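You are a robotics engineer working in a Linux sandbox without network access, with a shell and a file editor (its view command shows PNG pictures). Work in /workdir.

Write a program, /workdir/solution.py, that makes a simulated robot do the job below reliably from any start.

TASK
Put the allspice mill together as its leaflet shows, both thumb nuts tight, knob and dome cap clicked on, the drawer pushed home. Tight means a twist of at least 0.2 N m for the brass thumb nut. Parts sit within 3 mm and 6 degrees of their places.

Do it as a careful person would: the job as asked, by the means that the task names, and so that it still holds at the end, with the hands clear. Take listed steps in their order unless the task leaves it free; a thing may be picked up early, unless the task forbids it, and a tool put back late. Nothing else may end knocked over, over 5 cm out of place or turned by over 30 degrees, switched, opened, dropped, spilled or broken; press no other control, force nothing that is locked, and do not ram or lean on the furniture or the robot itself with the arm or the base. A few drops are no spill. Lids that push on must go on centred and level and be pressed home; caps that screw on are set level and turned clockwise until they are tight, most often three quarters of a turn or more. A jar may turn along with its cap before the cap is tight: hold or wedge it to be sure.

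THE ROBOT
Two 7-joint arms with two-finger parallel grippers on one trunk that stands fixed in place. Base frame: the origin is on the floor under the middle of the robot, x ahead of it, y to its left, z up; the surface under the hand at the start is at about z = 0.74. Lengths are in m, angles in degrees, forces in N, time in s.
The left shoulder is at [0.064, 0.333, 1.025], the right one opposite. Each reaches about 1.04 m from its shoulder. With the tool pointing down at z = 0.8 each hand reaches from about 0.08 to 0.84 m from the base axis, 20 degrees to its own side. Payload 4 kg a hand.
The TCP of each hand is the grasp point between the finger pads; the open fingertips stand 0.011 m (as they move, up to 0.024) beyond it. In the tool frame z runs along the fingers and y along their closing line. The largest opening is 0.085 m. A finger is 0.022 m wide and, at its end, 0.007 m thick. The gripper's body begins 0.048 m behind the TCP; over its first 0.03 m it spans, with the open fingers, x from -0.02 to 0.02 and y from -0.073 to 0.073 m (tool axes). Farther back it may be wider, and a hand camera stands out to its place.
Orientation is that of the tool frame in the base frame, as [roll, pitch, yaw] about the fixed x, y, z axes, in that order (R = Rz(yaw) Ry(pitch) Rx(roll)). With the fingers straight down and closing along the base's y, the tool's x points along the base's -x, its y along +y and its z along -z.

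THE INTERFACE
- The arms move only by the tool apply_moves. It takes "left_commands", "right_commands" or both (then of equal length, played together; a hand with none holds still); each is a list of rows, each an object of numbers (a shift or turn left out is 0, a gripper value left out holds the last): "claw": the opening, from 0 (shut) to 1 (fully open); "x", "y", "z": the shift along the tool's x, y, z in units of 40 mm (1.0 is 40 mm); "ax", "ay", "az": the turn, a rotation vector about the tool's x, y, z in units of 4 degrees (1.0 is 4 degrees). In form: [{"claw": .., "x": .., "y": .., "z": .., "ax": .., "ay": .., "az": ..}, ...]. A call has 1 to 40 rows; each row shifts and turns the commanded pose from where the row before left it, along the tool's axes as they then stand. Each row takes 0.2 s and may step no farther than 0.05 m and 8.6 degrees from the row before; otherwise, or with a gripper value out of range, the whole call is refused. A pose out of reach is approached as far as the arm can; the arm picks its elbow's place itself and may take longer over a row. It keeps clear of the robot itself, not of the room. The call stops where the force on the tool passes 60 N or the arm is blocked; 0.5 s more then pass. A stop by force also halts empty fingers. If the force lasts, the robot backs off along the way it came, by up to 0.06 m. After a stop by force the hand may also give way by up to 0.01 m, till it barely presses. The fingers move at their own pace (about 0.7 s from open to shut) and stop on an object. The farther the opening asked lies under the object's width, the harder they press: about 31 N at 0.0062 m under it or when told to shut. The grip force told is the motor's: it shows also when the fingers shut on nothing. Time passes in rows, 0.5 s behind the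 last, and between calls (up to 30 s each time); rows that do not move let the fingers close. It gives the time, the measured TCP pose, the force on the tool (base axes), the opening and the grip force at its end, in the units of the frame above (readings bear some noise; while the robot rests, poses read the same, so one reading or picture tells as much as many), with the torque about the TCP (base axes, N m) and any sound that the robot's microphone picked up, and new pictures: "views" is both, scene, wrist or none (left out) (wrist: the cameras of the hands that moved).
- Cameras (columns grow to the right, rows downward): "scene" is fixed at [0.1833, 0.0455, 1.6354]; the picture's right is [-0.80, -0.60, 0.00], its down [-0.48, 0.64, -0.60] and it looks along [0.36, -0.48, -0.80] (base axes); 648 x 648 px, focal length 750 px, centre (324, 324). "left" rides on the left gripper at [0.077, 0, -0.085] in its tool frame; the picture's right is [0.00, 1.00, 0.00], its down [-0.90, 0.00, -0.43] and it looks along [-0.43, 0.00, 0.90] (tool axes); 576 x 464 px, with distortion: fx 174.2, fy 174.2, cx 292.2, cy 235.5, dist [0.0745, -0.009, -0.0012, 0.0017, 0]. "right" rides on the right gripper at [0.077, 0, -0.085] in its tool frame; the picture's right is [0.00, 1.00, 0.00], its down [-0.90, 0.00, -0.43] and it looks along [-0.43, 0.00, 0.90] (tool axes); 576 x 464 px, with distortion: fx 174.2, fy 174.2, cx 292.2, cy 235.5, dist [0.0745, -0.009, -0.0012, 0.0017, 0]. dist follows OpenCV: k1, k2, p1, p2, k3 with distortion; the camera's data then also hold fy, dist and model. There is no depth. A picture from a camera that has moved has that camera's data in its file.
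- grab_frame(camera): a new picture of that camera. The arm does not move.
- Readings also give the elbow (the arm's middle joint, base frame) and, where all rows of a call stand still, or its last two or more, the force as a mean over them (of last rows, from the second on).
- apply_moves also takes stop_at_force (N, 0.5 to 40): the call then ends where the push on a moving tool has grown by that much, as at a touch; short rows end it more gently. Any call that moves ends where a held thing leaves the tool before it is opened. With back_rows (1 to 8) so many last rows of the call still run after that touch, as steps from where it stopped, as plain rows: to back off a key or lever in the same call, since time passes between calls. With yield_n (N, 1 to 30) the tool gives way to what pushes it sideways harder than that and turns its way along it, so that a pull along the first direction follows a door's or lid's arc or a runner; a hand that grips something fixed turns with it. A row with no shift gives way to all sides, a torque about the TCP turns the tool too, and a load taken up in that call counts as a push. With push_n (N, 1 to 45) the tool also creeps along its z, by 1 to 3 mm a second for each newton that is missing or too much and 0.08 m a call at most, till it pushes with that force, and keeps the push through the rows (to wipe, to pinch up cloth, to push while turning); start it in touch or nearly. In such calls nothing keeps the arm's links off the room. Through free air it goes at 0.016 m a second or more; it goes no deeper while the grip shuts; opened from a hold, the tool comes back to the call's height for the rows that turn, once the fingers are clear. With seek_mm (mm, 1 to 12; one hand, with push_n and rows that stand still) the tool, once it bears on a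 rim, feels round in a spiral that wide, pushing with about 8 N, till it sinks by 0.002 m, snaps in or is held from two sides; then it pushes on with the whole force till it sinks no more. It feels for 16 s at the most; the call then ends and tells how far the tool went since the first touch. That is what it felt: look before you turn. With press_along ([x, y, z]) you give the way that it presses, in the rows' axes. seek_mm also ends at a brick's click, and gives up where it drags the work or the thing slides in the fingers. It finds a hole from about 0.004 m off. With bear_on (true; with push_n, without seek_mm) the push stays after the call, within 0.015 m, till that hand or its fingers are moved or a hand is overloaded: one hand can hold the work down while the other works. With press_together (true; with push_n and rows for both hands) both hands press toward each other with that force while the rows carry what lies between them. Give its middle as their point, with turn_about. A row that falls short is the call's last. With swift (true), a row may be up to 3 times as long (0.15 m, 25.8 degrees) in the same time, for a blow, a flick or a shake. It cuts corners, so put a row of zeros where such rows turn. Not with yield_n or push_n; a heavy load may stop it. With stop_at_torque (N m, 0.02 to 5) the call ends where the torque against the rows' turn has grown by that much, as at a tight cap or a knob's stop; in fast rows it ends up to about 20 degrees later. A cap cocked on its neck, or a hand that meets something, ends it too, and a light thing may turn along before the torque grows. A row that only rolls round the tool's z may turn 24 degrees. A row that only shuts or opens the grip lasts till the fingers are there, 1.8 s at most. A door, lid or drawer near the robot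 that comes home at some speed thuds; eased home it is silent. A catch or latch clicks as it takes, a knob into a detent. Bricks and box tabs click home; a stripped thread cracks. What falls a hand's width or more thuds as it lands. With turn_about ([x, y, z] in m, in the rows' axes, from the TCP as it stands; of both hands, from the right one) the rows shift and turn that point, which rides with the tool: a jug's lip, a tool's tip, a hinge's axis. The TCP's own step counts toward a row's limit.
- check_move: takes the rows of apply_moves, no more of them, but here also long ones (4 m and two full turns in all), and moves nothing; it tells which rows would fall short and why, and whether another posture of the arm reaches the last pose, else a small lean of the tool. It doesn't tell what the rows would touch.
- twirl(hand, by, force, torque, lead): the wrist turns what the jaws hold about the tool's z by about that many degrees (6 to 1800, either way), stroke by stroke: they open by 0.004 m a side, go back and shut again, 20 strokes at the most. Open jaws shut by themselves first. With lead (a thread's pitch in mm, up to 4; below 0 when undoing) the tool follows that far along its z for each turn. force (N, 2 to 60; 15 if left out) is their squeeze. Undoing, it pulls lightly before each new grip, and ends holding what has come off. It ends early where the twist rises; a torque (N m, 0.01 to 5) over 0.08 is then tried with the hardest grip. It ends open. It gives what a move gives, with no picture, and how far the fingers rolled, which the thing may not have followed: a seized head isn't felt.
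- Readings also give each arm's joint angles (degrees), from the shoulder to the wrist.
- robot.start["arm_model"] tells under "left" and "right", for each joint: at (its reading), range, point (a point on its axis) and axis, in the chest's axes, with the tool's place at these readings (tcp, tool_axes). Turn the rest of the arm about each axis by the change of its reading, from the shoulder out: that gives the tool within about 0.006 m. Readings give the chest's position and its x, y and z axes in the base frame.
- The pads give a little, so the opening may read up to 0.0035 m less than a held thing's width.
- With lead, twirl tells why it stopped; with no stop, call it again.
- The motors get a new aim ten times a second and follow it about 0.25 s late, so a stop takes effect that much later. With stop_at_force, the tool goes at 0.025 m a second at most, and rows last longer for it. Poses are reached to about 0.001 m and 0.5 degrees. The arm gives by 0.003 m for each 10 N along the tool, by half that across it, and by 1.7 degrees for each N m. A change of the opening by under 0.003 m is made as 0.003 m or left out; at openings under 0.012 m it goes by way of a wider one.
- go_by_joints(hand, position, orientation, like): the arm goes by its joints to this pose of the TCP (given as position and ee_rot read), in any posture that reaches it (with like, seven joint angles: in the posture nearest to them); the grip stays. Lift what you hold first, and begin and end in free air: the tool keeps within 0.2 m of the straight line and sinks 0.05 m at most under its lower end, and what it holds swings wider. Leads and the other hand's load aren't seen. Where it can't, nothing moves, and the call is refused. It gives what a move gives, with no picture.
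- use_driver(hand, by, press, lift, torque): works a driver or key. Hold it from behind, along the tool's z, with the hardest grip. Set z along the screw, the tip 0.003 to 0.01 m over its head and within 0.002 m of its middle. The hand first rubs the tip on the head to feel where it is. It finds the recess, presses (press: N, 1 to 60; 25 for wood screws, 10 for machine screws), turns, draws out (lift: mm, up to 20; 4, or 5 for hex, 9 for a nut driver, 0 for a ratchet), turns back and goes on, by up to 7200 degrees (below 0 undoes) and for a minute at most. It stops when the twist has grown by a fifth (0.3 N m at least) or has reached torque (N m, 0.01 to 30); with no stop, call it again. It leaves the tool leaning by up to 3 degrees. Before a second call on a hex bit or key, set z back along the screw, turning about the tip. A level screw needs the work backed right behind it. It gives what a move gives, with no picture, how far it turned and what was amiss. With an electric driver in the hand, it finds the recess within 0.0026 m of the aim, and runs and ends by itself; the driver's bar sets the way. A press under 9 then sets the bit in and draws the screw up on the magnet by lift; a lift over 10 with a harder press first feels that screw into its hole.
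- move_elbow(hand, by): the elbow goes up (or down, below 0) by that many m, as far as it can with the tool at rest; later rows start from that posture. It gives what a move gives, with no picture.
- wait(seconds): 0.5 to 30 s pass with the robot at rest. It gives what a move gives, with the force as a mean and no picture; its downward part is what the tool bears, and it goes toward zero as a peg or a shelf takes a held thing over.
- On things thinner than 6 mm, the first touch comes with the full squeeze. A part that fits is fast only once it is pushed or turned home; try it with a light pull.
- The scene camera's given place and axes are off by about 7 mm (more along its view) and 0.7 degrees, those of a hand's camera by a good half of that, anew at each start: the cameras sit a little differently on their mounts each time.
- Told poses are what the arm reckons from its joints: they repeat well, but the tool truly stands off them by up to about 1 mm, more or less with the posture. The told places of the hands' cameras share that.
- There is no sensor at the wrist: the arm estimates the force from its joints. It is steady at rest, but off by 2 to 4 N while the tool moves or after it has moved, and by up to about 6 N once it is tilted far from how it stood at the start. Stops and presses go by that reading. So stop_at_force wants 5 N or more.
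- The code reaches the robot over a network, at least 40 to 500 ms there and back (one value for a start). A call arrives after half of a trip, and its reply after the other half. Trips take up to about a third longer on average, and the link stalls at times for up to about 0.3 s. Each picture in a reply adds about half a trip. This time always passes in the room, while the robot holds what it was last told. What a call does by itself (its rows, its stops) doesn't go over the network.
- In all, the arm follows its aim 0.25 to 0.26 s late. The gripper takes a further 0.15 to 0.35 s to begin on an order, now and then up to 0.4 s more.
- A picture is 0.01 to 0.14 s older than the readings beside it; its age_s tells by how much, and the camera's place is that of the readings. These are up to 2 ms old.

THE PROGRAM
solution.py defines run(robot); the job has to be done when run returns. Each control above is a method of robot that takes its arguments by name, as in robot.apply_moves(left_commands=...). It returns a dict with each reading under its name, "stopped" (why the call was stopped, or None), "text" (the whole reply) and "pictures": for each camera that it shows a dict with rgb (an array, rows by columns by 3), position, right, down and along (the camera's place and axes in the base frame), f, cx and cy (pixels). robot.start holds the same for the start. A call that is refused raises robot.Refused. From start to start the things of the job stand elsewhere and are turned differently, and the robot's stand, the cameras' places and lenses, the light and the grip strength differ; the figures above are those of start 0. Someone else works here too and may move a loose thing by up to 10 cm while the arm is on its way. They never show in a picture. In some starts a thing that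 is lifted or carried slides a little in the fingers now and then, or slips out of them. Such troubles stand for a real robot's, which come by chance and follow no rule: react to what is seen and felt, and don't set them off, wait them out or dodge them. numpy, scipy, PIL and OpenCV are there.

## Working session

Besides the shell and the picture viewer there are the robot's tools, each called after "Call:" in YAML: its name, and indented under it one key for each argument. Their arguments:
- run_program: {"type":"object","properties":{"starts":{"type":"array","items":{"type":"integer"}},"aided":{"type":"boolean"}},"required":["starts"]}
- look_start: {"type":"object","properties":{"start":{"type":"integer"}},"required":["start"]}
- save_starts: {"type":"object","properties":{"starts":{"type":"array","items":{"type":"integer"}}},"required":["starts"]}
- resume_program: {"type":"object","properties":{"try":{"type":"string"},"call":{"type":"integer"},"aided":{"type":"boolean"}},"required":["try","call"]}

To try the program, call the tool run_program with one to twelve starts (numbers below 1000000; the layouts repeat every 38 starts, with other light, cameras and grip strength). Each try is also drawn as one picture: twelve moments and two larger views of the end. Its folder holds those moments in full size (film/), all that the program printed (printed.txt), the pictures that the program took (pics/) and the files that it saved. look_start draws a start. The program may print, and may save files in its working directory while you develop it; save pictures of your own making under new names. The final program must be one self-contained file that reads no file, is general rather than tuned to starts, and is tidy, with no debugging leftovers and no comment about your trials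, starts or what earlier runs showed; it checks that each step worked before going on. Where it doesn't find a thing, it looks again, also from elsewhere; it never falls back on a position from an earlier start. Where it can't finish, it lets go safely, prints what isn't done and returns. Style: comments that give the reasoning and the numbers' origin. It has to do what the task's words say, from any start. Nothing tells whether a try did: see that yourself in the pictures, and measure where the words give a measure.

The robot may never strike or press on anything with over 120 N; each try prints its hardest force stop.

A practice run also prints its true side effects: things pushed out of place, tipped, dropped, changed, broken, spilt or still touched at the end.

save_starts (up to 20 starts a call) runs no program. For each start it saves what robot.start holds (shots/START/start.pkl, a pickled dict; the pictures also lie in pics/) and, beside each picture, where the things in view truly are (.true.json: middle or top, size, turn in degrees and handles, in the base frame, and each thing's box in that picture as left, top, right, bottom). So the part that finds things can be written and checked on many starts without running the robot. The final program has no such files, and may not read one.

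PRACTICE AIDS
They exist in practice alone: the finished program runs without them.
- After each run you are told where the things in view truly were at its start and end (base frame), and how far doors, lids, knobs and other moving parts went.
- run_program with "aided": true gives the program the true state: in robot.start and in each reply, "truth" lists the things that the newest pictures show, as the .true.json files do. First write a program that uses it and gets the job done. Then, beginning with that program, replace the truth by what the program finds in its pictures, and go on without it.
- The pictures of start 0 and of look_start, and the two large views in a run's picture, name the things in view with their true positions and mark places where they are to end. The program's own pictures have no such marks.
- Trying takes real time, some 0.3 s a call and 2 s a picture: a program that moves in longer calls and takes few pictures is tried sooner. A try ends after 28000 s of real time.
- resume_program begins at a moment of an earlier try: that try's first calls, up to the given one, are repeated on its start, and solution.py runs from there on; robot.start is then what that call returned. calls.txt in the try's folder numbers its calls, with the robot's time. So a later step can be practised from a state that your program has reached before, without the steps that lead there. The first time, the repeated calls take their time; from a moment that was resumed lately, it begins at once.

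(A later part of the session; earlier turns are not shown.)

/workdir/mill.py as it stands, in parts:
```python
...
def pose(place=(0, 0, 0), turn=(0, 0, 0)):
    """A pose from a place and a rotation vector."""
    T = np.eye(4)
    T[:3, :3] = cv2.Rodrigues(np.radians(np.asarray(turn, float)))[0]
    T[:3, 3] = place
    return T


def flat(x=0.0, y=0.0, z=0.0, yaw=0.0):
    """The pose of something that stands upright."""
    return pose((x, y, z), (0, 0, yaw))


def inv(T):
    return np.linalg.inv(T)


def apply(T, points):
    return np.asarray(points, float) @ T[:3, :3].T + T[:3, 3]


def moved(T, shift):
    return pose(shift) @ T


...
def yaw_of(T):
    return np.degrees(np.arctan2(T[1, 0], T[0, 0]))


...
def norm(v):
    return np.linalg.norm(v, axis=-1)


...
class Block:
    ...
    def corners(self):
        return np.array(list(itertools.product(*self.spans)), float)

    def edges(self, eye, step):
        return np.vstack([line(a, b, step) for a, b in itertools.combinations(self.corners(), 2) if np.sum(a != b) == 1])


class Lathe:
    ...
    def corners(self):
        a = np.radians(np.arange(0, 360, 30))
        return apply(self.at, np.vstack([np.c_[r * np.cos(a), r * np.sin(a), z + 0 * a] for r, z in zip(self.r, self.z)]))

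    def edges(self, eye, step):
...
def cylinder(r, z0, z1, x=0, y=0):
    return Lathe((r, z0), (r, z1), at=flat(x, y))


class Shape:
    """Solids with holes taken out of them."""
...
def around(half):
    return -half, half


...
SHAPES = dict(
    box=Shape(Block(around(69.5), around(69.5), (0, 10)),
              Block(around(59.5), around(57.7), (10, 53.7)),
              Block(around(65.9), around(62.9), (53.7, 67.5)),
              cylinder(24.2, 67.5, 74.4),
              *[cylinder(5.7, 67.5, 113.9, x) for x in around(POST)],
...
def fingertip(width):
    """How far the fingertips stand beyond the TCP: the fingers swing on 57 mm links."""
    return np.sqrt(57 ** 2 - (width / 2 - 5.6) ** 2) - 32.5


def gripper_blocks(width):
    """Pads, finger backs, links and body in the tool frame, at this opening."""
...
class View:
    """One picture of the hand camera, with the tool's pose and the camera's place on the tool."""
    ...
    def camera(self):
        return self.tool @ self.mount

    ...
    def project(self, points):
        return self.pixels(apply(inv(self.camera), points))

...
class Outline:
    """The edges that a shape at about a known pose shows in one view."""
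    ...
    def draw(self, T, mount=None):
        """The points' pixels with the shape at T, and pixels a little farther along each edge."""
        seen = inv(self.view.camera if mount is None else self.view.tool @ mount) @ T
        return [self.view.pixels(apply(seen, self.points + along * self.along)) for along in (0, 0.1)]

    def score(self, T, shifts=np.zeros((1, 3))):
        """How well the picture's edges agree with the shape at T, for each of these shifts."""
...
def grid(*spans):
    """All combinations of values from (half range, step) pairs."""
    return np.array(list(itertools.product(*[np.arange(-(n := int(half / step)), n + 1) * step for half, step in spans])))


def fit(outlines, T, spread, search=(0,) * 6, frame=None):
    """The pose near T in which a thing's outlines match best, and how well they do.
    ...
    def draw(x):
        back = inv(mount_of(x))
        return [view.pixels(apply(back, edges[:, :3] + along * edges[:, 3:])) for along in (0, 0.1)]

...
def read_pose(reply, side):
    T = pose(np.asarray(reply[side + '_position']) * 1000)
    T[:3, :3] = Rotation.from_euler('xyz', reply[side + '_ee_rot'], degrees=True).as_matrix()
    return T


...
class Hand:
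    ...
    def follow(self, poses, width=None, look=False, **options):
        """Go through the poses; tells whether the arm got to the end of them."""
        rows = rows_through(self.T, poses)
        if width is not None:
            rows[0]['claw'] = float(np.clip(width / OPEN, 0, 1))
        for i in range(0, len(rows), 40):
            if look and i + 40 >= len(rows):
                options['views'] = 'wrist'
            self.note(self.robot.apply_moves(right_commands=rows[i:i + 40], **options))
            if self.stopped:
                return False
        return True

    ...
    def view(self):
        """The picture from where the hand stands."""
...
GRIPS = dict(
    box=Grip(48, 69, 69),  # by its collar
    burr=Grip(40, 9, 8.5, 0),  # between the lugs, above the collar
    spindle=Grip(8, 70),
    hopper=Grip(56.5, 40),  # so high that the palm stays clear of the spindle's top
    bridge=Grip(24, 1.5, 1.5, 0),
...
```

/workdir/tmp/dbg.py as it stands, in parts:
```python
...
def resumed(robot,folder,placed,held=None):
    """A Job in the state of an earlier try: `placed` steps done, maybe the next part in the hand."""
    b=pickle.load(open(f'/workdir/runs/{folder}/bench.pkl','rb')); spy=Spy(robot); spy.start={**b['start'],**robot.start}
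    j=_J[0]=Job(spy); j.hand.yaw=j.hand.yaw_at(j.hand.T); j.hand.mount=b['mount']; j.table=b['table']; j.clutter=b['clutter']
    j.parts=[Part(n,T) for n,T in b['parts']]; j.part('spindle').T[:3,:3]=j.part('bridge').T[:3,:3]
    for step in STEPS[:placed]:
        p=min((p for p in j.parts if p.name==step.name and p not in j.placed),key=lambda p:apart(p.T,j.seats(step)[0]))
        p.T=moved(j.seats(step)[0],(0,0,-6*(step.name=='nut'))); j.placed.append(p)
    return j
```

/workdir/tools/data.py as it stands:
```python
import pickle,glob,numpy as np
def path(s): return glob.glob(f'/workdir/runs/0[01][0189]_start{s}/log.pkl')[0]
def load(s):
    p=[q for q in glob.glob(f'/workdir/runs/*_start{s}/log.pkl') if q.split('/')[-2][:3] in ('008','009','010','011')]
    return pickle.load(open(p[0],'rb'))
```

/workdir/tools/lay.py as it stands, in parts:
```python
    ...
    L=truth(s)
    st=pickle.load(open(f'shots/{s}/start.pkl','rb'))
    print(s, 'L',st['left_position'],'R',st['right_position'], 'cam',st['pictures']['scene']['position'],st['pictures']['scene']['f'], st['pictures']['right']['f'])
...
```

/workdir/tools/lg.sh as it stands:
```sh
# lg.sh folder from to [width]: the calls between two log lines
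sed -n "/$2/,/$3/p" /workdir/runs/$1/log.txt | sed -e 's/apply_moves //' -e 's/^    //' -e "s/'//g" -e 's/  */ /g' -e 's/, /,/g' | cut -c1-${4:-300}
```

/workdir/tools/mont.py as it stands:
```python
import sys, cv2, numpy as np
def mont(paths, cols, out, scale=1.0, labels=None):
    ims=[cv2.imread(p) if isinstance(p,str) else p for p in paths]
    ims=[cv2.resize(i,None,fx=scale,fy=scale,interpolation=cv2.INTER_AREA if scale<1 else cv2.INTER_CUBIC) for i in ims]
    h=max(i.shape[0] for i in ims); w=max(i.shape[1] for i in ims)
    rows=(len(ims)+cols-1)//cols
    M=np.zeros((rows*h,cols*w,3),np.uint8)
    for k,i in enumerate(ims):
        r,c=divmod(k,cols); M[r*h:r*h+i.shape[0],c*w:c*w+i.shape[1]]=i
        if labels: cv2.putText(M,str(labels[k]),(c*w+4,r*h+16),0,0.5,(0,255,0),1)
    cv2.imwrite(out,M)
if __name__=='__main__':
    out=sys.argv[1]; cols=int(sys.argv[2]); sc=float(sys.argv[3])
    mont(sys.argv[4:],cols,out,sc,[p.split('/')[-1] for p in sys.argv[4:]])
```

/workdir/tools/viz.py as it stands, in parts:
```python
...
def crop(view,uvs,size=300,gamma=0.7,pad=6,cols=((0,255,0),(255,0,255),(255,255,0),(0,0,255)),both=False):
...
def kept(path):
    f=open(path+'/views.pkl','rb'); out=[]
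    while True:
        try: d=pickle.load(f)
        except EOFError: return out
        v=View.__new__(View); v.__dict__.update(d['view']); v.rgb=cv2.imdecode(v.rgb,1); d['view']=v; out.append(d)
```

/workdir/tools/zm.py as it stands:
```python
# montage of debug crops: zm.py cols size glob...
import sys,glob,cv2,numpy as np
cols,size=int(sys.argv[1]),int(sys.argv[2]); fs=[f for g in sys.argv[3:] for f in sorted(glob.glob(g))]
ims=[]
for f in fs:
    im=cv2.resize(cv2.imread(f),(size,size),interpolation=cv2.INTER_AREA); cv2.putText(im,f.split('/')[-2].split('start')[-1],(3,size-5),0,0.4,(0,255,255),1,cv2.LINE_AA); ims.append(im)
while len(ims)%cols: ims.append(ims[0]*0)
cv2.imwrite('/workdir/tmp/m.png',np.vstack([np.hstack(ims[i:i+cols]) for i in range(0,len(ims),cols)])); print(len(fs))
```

```bash
cd /workdir; sed -e 's/apply_moves //' -e 's/^    //' -e "s/'//g" -e 's/  */ /g' -e 's/, /,/g' -e 's/J \[[^]]*\]//' -e 's/{views: wrist}//' runs/019_start0/log.txt | cut -c1-175
```

```text
#1 74.6 n=9 claw=30  -> [ 656.6 -318.9 906.7] [-179.9,-0.1,-91.9] F [0.5,1.4,1.2] T [-0.27,-0.05,0.1] w 0.0304 0.1  
#2 79.0 n=19 {stop_at_force: 6} -> [ 657.1 -319.4 837. ] [-179.9,-0.1,-92.0] F [0.9,-0.1,2.2] T [-0.05,0.0,0.17] w 0.0299 0.0  
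#3 80.4 n=1 claw=0 {} -> [ 656.9 -319.3 836.9] [180.0,-0.1,-92.0] F [0.7,0.04,2.36] T [0.03,-0.05,0.19] w 0.0115 31.1  
#4 81.8 n=4  -> [ 657.1 -314.9 837.2] [-179.9,-1.1,-92.5] F [-1.5,-9.7,2.9] T [-0.25,-0.26,-0.01] w 0.0115 30.5  
82 drag [([0.654,-0.367,0.806],-93.0,0)]
#5 83.3 n=4  -> [ 658.2 -299.4 837. ] [-179.9,-0.8,-92.5] F [-0.7,-7.6,-0.1] T [-0.68,-0.33,0.04] w 0.0115 30.8  
83 drag [([0.655,-0.352,0.806],-94.0,0)]
#6 84.8 n=4  -> [ 658.8 -285.5 836.8] [-180.0,-1.1,-92.5] F [-2.3,-11.7,0.9] T [-0.27,-0.27,-0.17] w 0.0115 30.6  
85 drag [([0.654,-0.339,0.806],-94.0,0)]
#7 86.5 n=1 claw=30 {} -> [ 658.8 -285.5 836.8] [-180.0,-1.1,-92.5] F [-0.86,-0.95,0.89] T [-0.01,-0.31,-0.14] w 0.0304 0.0  
#8 87.5 n=2  -> [ 659. -276.4 897.7] [-179.9,-0.1,-92.2] F [-1.5,2.9,-1.3] T [-0.57,-0.25,0.19] w 0.0304 0.2  
88 after [([0.654,-0.339,0.806],-94.0,0)]
#9 89.3 n=6 claw=0  -> [ 653.8 -338.8 903.8] [179.9,0.2,-94.1] F [0.4,2.0,1.1] T [-0.33,0.03,0.04] w 0.0 22.3  
#10 93.8 n=19 {stop_at_force: 6} -> [ 654.2 -339.1 832.1] [179.8,0.2,-94.1] F [-1.3,2.4,2.5] T [-0.35,-0.29,0.18] w 0.0 23.5  
#11 95.4 n=5  -> [ 641.6 -338.4 834.4] [-179.1,-0.1,-93.9] F [9.9,3.1,0.3] T [-0.51,-0.46,-0.06] w 0.0 23.6  
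95 drag [([0.653,-0.339,0.806],-94.0,0)]
#12 97.1 n=5  -> [ 622.5 -339.2 839. ] [-179.0,0.0,-93.9] F [7.0,1.4,5.7] T [-0.28,-0.29,-0.12] w 0.0 23.2  
97 drag [([0.647,-0.339,0.806],-95.0,0)]
#13 98.7 n=5  -> [ 600.1 -338.6 832.9] [179.9,-0.1,-93.9] F [-0.8,3.5,0.5] T [-0.56,-0.23,-0.01] w 0.0 23.1  
99 drag [([0.647,-0.339,0.806],-95.0,0)]
#14 99.6 n=1 {} -> [ 607.8 -339.6 833.3] [179.9,-0.1,-93.9] F [-0.2,1.9,1.4] T [-0.3,-0.12,-0.07] w 0.0 23.3  
#15 100.6 n=2  -> [ 607.6 -339.2 893.1] [179.9,-0.1,-93.9] F [0.1,2.0,1.1] T [-0.21,-0.1,-0.01] w 0.0 22.3  
101 after [([0.647,-0.339,0.806],-95.0,0)]
#16 102.3 n=5 claw=58  -> [ 647.4 -338.6 897.7] [-179.9,0.0,-94.9] F [0.5,3.3,1.9] T [-0.5,0.03,-0.07] w 0.0584 0.0  
#17 106.8 n=19 {stop_at_force: 6} -> [ 646.3 -339.3 827.7] [-179.9,0.0,-95.0] F [0.3,2.9,2.1] T [-0.41,0.1,0.05] w 0.0584 0.0  
#18 108.0 n=1 claw=38 {} -> [ 647.8 -339.4 829.7] [-179.7,0.0,-94.9] F [0.47,2.36,3.22] T [-0.45,-0.51,0.11] w 0.0481 29.5  
#19 109.0 n=2 {} -> [ 647.8 -339.4 829.6] [-179.7,0.0,-94.8] F [3.7,1.8,0.7] T [-0.39,0.11,0.1] w 0.0481 29.8  
#20 110.4 n=4  -> [ 655.8 -339.1 829.7] [179.8,0.0,-95.1] F [-10.9,3.0,5.0] T [-0.52,0.15,-0.13] w 0.0481 29.6  
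110 drag [([0.655,-0.339,0.807],-95.0,0)]
#21 111.9 n=4  -> [ 671.2 -339.3 829.7] [179.7,-0.1,-94.9] F [-11.8,1.8,4.3] T [-0.35,-0.24,-0.05] w 0.0481 29.8  
112 drag [([0.671,-0.34,0.807],-95.0,0)]
#22 113.3 n=4  -> [ 685.2 -339.4 829.7] [179.7,-0.1,-95.0] F [-13.7,1.4,3.5] T [-0.14,-0.27,-0.01] w 0.0481 29.9  
113 drag [([0.685,-0.34,0.807],-95.0,0)]
#23 115.0 n=1 claw=60 {} -> [ 684.9 -339.4 829.5] [179.8,-0.1,-95.0] F [-1.65,0.16,0.16] T [0.02,-0.34,-0.06] w 0.06 0.0  
#24 116.0 n=2  -> [ 690.7 -340.1 891.4] [179.9,-0.1,-95.0] F [-1.0,0.3,2.0] T [-0.03,-0.3,0.08] w 0.06 0.0  
116 after [([0.684,-0.34,0.806],-95.0,0)]
#25 116.9 n=1 claw=58  -> [ 684.6 -339.1 897.1] [-179.9,0.3,-95.0] F [-0.3,0.6,-0.1] T [-0.18,-0.18,0.03] w 0.06 0.1  
#26 121.3 n=19 {stop_at_force: 6} -> [ 683.9 -340.6 827.6] [179.7,0.0,-95.0] F [-1.2,2.5,1.4] T [-0.37,-0.25,0.09] w 0.06 0.1  
#27 122.8 n=1 claw=38 {} -> [ 684.6 -340.2 829.7] [-179.8,-0.3,-95.0] F [0.39,2.08,3.36] T [-0.3,0.08,-0.09] w 0.0481 30.4  
#28 124.6 n=6 {} -> [ 683.3 -340.4 830.2] [179.7,-0.5,-95.0] F [3.6,2.5,-7.9] T [-0.51,-0.46,-0.13] w 0.0481 30.7  
#29 125.8 n=3  -> [ 681.6 -345. 830.4] [179.5,0.2,-94.7] F [-1.5,5.8,-8.5] T [0.04,-0.57,0.15] w 0.0481 30.8  
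126 drag [([0.681,-0.344,0.806],-95.0,0)]
#30 127.1 n=3  -> [ 681.3 -355.5 830.6] [179.6,0.4,-94.7] F [-1.8,8.4,-8.6] T [-0.27,-0.46,0.18] w 0.0481 31.0  
127 drag [([0.681,-0.354,0.806],-95.0,0)]
#31 128.4 n=3  -> [ 681.7 -363.9 831.1] [179.5,0.2,-94.7] F [-2.8,8.5,-5.7] T [-0.39,-0.4,-0.01] w 0.0481 30.7  
128 drag [([0.681,-0.362,0.807],-95.0,0)]
#32 130.1 n=5 {} -> [ 681.6 -364.2 831.1] [179.6,0.4,-94.7] F [-4.6,8.3,5.1] T [-0.25,0.15,-0.03] w 0.0481 30.5  
#33 131.7 n=1 claw=60 {} -> [ 681.6 -364.2 830.9] [179.6,0.4,-94.7] F [-1.14,2.25,1.9] T [-0.38,-0.23,-0.05] w 0.06 0.0  
#34 132.7 n=2  -> [ 683.3 -370.2 889.8] [-179.8,-0.3,-95.1] F [-0.6,1.8,0.6] T [-0.35,0.01,0.05] w 0.06 0.1  
133 after [([0.681,-0.363,0.806],-95.0,0)]
#35 134.6 n=6 claw=30  -> [ 685.5 -310.5 906.1] [179.6,0.1,-94.8] F [-0.4,0.8,1.2] T [-0.29,-0.14,-0.01] w 0.0299 0.1  
#36 139.1 n=19 {stop_at_force: 6} -> [ 685.9 -311.3 836.8] [-179.9,0.1,-95.1] F [0.3,3.6,1.0] T [-0.52,-0.13,0.06] w 0.0299 0.0  
#37 140.5 n=1 claw=0 {} -> [ 685.8 -311.3 837. ] [-179.9,0.1,-95.1] F [0.02,3.42,1.39] T [-0.46,-0.02,0.08] w 0.0115 30.7  
#38 141.9 n=4  -> [ 674.8 -309.1 837.2] [-179.5,0.3,-94.9] F [5.7,6.3,-0.1] T [-0.33,-0.03,0.09] w 0.0115 31.4  
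142 drag [([0.675,-0.36,0.807],-90.0,0)]
#39 143.3 n=4  -> [ 658.7 -307.8 837.4] [-179.5,0.3,-94.8] F [6.3,6.4,2.2] T [-0.37,-0.29,0.16] w 0.0113 31.1  
143 drag [([0.665,-0.358,0.806],-83.0,0)]
#40 144.8 n=4  -> [ 645.4 -307.7 837.4] [-179.5,0.4,-94.8] F [5.7,6.5,1.4] T [-0.26,-0.37,0.18] w 0.0115 31.2  
145 drag [([0.657,-0.357,0.806],-77.0,0)]
#41 146.5 n=1 claw=30 {} -> [ 645.3 -307.7 837.4] [-179.5,0.3,-94.8] F [-1.75,2.66,1.18] T [-0.37,-0.34,0.05] w 0.0299 0.0  
#42 147.5 n=2  -> [ 641.9 -311. 897.4] [-179.9,0.0,-94.8] F [0.0,2.5,-0.1] T [-0.47,-0.02,-0.06] w 0.0299 0.1  
148 after [([0.657,-0.357,0.806],-77.0,0)]
```

```bash
cd /workdir
ls runs/017_start8/z*spindle* | head -12; python3 tools/zm.py 4 300 'runs/017_start8/z00[5-9]*' 'runs/017_start8/z01[0-1]*' 'runs/017_start18/z*hold_spindle*'; sh tools/lg.sh 017_start8 'spot spindle' 'hold spindle' 200 | head -8
```

```text
runs/017_start8/z007_spot_spindle.jpg
runs/017_start8/z008_hold_spindle.jpg
runs/017_start8/z009_hold_spindle.jpg
runs/017_start8/z010_hold_spindle.jpg
runs/017_start8/z011_hold_spindle.jpg
runs/017_start8/z012_hold_spindle.jpg
runs/017_start8/z013_hold_spindle.jpg
runs/017_start8/z014_hold_spindle.jpg
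runs/017_start8/z015_spot_spindle.jpg
8
141 spot spindle True merit 0.40 moved [-0.68 0.05 0. ] -0.0 tool yaw 225 tilt 0 truth [ 712. -304. 804.] foot 745 yaw -90.0 tilt 0
#51 143.6 n=11 {stop_at_force: 6} -> [ 712.3 -303.1 854. ] [179.9,-0.2,45.1] F [0.2,-1.6,1.2] T [0.41,0.07,0.02] w 0.024 0.0 J [ -4 58 -16 50 14 73 36] 
#52 145.2 n=5 {stop_at_force: 6} -> [ 712.3 -303.3 838.9] [179.9,-0.2,45.1] F [-0.4,-0.7,1.4] T [0.21,-0.07,0.11] w 0.024 0.0 J [ -4 59 -16 51 14 72 36] 
#53 146.4 n=1 claw=0 {} -> [ 712. -303.2 839.7] [179.9,-0.2,45.1] F [-0.52,-0.46,0.26] T [-0.01,0.02,0.07] w 0.0079 42.9 J [ -4 59 -16 51 14 72 36] 
#54 149.8 n=13 {views: wrist} -> [ 546.9 -423.5 947.9] [-179.9,0.0,37.3] F [-2.3,-0.4,-1.4] T [0.12,-0.24,0.2] w 0.0079 43.3 J [-23 32 -19 84 10 66 40] 
150 hold spindle q 0.34 [ 17.04 -0.12 -13.73 0.48 -9.9 -0.02] w 7.9 tool yaw 217 tilt 0
302 spot spindle False merit -0.00 moved [0. 0. 0.] 0.0 tool yaw 225 tilt 0 truth [ 751. -306. 748.] foot 726 yaw 159.0 tilt 95
#88 307.3 n=25 claw=85 {views: wrist} -> [ 718. -284. 949.9] [-180.0,0.3,-107.2] F [-0.48,-1.28,-0.38] T [0.31,0.01,-0.09] w 0.0852 0.0 J [ 8 55 15 36 -13 89 -106] 
```

View /workdir/tmp/m.png

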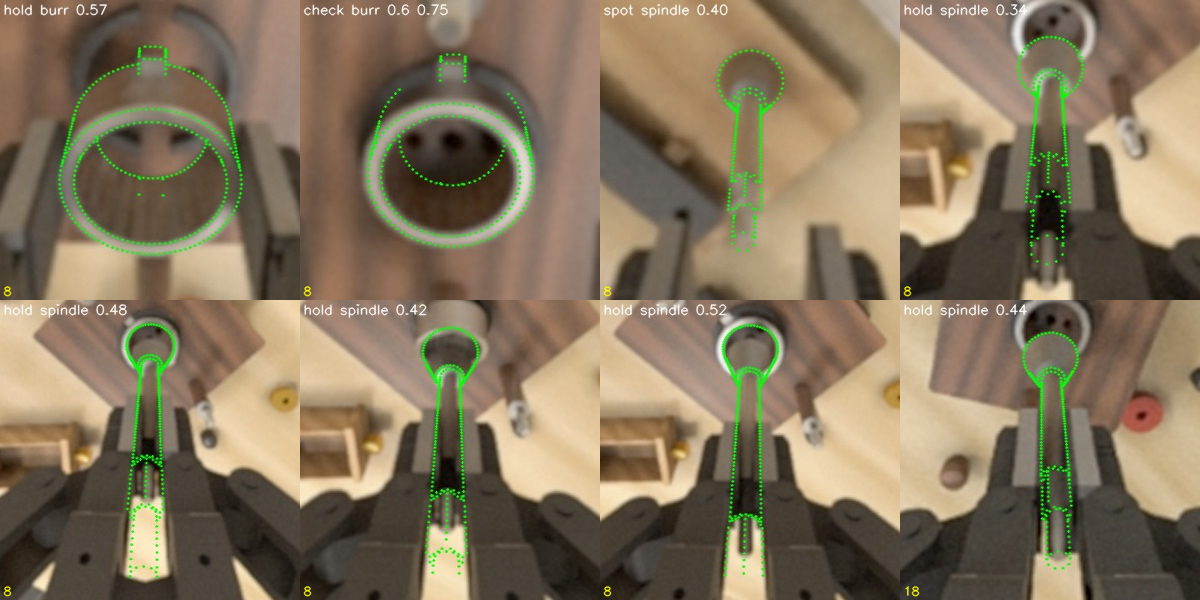

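```bash
cd /workdir; export OMP_NUM_THREADS=1 OPENBLAS_NUM_THREADS=1; ls runs/017_start18 | grep -v '^z' | tr '\n' ' '; ls runs/017_start18/film | tr '\n' ' '; ls runs/017_start18/pics | tail -4; 
cat > tmp/h1.py <<'E'
import sys; sys.path.insert(0,'/workdir/tools')
from viz import *
import glob
for f in ['runs/015_start0','runs/015_start2','runs/015_start26','runs/016_start2','runs/017_start18','runs/017_start8','runs/017_start31']:
    last=None
    for d in kept(f):
        if d['tag']!='hold' or d['name']==last: continue
        last=name=d['name']; view=d['view']; width=GRIPS[name].width; shape=SHAPES[name]
        T, pads = view.tool @ d['hold'], view.tool @ flat(z=fingertip(width) - 5)
        fingers = [(Shape(*gripper_blocks(width)), view.tool)]
        outline = [Outline(view, shape, T, fingers, held=True)]
        found, match = fit(outline, T, (0.5, 0.2, 0.15, 0.2, 0.5, 0), frame=pads)
        # score landscape: best rival at more than 2.5 mm of point motion
        o=outline[0]; sh=grid((10,0.7),(0,1),(10,0.7)); best=(-1,)
        for a in np.arange(-20,21,2):
            Tt=pads@pose(turn=(0,a,0))@inv(pads)@found
            sc=o.score(Tt,sh@pads[:3,:3].T)
            uv0=o.draw(found)[0][::10]
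            for i in np.argsort(-sc)[:60]:
                uv=o.draw(moved(Tt,pads[:3,:3]@sh[i]))[0][::10]
                if np.mean(norm(uv-uv0))>3:
                    best=max(best,(sc[i],a,*sh[i][[0,2]])); break
        print(f[5:],name,'q %.2f'%match,'rival',np.round(best,2))
E
python3 tmp/h1.py
```

```text
bench.pkl calls.txt film film.png log.txt pics printed.txt solution.py views.pkl 00_0s.png 01_28s.png 02_52s.png 03_94s.png 04_112s.png 05_145s.png 06_172s.png 07_225s.png 08_323s.png 09_553s.png 10_716s.png 11_855s.png 211_right.json
211_right.png
218_right.json
218_right.png
015_start0 burr q 0.61 rival [  0.51 -14.    -5.6    6.3 ]
015_start0 spindle q 0.43 rival [ 0.44 -8.    9.1  -2.1 ]
015_start0 hopper q 0.76 rival [ 0.68 -4.   -0.7   4.9 ]
015_start0 bridge q 0.67 rival [0.59 4.   0.   3.5 ]
015_start0 nut q 0.81 rival [ 0.6 18.  -9.8  7.7]
015_start2 burr q 0.71 rival [ 0.53  8.   -3.5   1.4 ]
015_start2 spindle q 0.40 rival [ 0.4 -2.  -2.1  8.4]
015_start2 hopper q 0.68 rival [ 0.61 -4.   -3.5   7.7 ]
015_start2 bridge q 0.71 rival [ 0.57  0.   -4.9   4.2 ]
015_start2 nut q 0.75 rival [ 0.53 18.   -9.1   9.1 ]
015_start26 burr q 0.68 rival [  0.49 -12.    -3.5    1.4 ]
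015_start26 spindle q 0.38 rival [ 0.37 -6.    7.7  -4.2 ]
015_start26 hopper q 0.71 rival [ 0.65 -4.   -1.4   5.6 ]
015_start26 bridge q 0.70 rival [ 0.63  4.   -0.7   4.2 ]
015_start26 nut q 0.77 rival [-1]
015_start26 bush q 0.66 rival [ 0.57 20.   -9.8   8.4 ]
015_start26 ring q 0.64 rival [  0.51 -20.     0.7    0.7 ]
016_start2 nut q 0.73 rival [ 0.53 20.   -9.8   9.8 ]
016_start2 bush q 0.85 rival [  0.71 -20.    -9.8    9.1 ]
016_start2 ring q 0.67 rival [  0.55 -20.     0.     2.1 ]
016_start2 crank q 0.56 rival [ 0.48  8.   -5.6  -7.  ]
017_start18 burr q 0.56 rival [  0.49 -14.    -3.5    2.8 ]
017_start18 spindle q 0.43 rival [ 0.46 -6.    4.9   2.8 ]
017_start18 hopper q 0.77 rival [ 0.66 -4.   -1.4   7.  ]
017_start18 bridge q 0.63 rival [ 0.69 -8.    1.4   6.3 ]
017_start18 nut q 0.73 rival [ 0.47 20.   -9.8   8.4 ]
017_start18 bush q 0.86 rival [  0.75 -20.    -9.8    9.8 ]
017_start18 ring q 0.78 rival [  0.53 -18.    -4.9    2.1 ]
017_start18 crank q 0.54 rival [ 0.47  6.    4.9  -5.6 ]
017_start18 cap q 0.60 rival [-1]
017_start18 knob q 0.51 rival [  0.37 -12.     7.    -7.7 ]
017_start18 drawer q 0.74 rival [ 0.55 -2.    3.5   0.7 ]
017_start8 nut q 0.72 rival [  0.65 -20.    -2.8    5.6 ]
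017_start8 burr q 0.57 rival [ 0.46  2.   -3.5   8.4 ]
017_start8 spindle q 0.25 rival [ 0.34 -8.    8.4   0.  ]
017_start31 crank q 0.56 rival [ 0.53  4.   -2.1   2.8 ]
```

```bash
cd /workdir; python3 tools/zm.py 4 300 'runs/017_start18/z*hold_drawer*' 'runs/017_start18/z*on_*' 'runs/017_start18/z*check_knob*' 'runs/017_start18/z*check_hopper*'; cp tmp/m.png tmp/m1.png; python3 - <<'E'
import cv2,glob,numpy as np
fs=sorted(glob.glob('/workdir/runs/017_start18/pics/*right.png'))[-3:]
a=np.hstack([cv2.imread(f)[130:400,130:450] for f in fs]); a=cv2.resize(a,(1200,int(1200*a.shape[0]/a.shape[1])),interpolation=cv2.INTER_CUBIC)
cv2.imwrite('/workdir/tmp/m.png',np.vstack([cv2.imread('/workdir/tmp/m1.png'),a]))
E
```

```text
8
```

View /workdir/tmp/m.png

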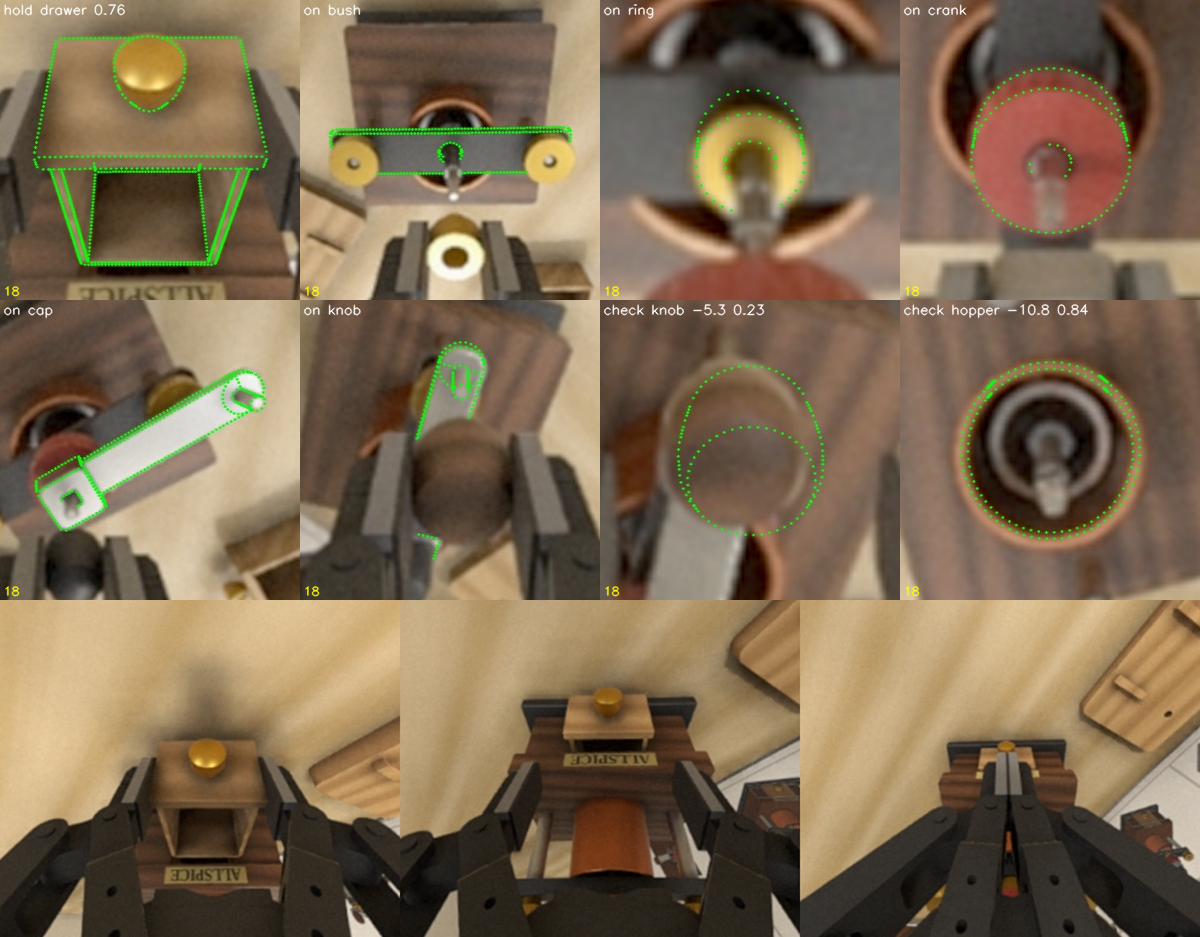

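```bash
cd /workdir; export OMP_NUM_THREADS=1 OPENBLAS_NUM_THREADS=1; cat > tmp/h2.py <<'E'
import sys; sys.path.insert(0,'/workdir/tools')
from viz import *
import glob,json
f='runs/017_start18'; b=pickle.load(open(f+'/bench.pkl','rb')); K=kept(f)
def pv(fn,w):
    d=json.load(open(fn.replace('.png','.json'))); d['rgb']=cv2.imread(fn)[...,::-1].copy(); v=View(d,w,b['mount']); v.tool=moved(v.tool,(0,-0.61,-0.08)); return v
fs=sorted(glob.glob(f+'/pics/*right.png'))
print(json.load(open(fs[-2].replace('.png','.json'))).keys())
v=pv(fs[-2],74); v2=pv(fs[-1],0)
B=[T for n,T,*_ in K[-1]['parts'] if n=='box'][0]
D=B@flat(0,-47,10)
o=[Outline(v,SHAPES['box'],B,[(SHAPES['drawer'],D)])]; B2,q=fit(o,B,(2,2,0.3,0,0,0.5),(2,2,0,0,0,0)); print(q,(inv(B)@B2)[:3,3],yaw_of(inv(B)@B2))
D2,q=fit([Outline(v,SHAPES['drawer'],D,[(SHAPES['box'],B)])],D,(2,3,3,0,0,1),(2,3,3,0,0,0)); print(q,(inv(B2)@D2)[:3,3])
ims=[crop(v,[Outline(v,SHAPES['drawer'],D2,[(SHAPES['box'],B)]).draw(D2)[0],o[0].draw(B2)[0]],500,pad=25,both=True)]
# the open side from the survey's close views
for r in ('runs/018_start44','runs/018_start48'):
    S=kept(r); B=[T for n,T,*_ in S[-1]['parts'] if n=='box'][0]
    P=apply(B,Block(around(35),(-70,-57),(0,60)).corners())
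    c=[d['view'] for d in S if (d['view'].camera[:3,3]-B[:3,3])@B[:3,1]<-150 and abs((d['view'].camera[:3,3]-B[:3,3])@B[:3,0])<70]
    v=c[0]; ims.append(crop(v,[v.project(P),Outline(v,SHAPES['box'],B).draw(B)[0]],500,gamma=0.5,both=True))
cv2.imwrite('tmp/m.png',np.vstack(ims[:2]))
E
python3 tmp/h2.py
```

```text
dict_keys(['position', 'right', 'down', 'along', 'f', 'cx', 'cy', 'fy', 'dist', 'model', 'age_s'])
0.423381288037534 [-0.29  0.25  0.35] -0.11475557157480333
0.638807238716654 [  0.62 -46.6   12.46]
```

View /workdir/tmp/m.png

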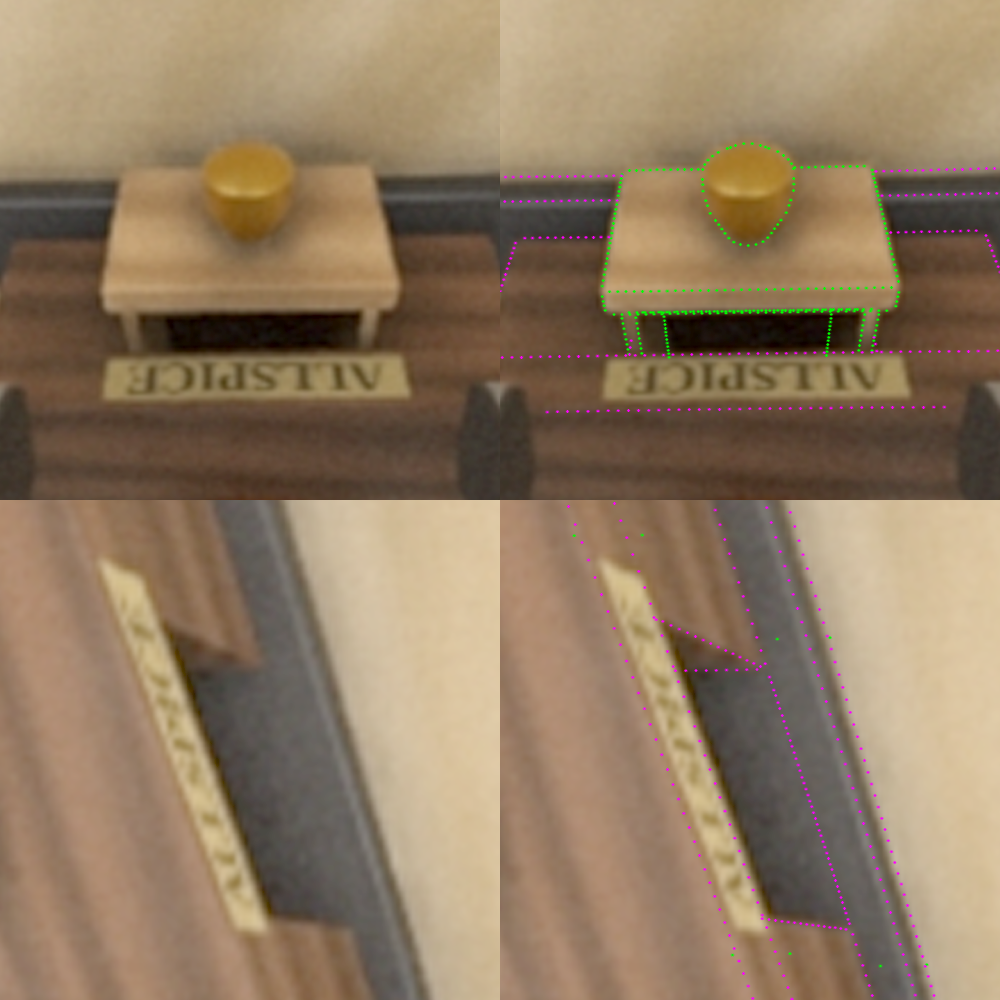

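```bash
cd /workdir; export OMP_NUM_THREADS=1 OPENBLAS_NUM_THREADS=1; cat > tmp/h3.py <<'E'
import sys; sys.path.insert(0,'/workdir/tools')
from viz import *
ims=[]
for s in range(38):
    st=pickle.load(open(f'shots/{s}/start.pkl','rb')); p=st['pictures']['scene']; T=read_pose(st,'right')
    R=np.array([p['right'],p['down'],p['along']]); c=np.array(p['position'])*1000
    def pr(X): q=(apply(T,X)-c)@R.T; return q[:,:2]/q[:,2:]*p['f']+(p['cx'],p['cy'])
    u=pr(np.array([[0,0,-110.]]))[0]
    if not (110<u[0]<540 and 110<u[1]<540): continue
    S=400/240; M=np.array([[S,0,200-u[0]*S],[0,S,200-u[1]*S]]); im=cv2.warpAffine(p['rgb'][...,::-1].copy(),M,(400,400),flags=cv2.INTER_CUBIC); im=(255*(im/255.)**0.7).astype(np.uint8)
    eye=apply(inv(T),c)
    for b,col in ((Block((40, 100), around(25), (-110, -70)),(0,255,0)),(cylinder(45, -330, -70),(255,0,255)),(gripper_blocks(85)[0],(255,255,0))):
        for q in pr(b.edges(eye,4)[:,:3])@M[:,:2].T+M[:,2]: cv2.circle(im,(int(q[0]),int(q[1])),1,col,-1)
    ims.append(im)
print(len(ims)); ims=(ims*6)[:6]
cv2.imwrite('tmp/m.png',np.vstack([np.hstack(ims[:3]),np.hstack(ims[3:6])]))
E
python3 tmp/h3.py
```

```text
27
```

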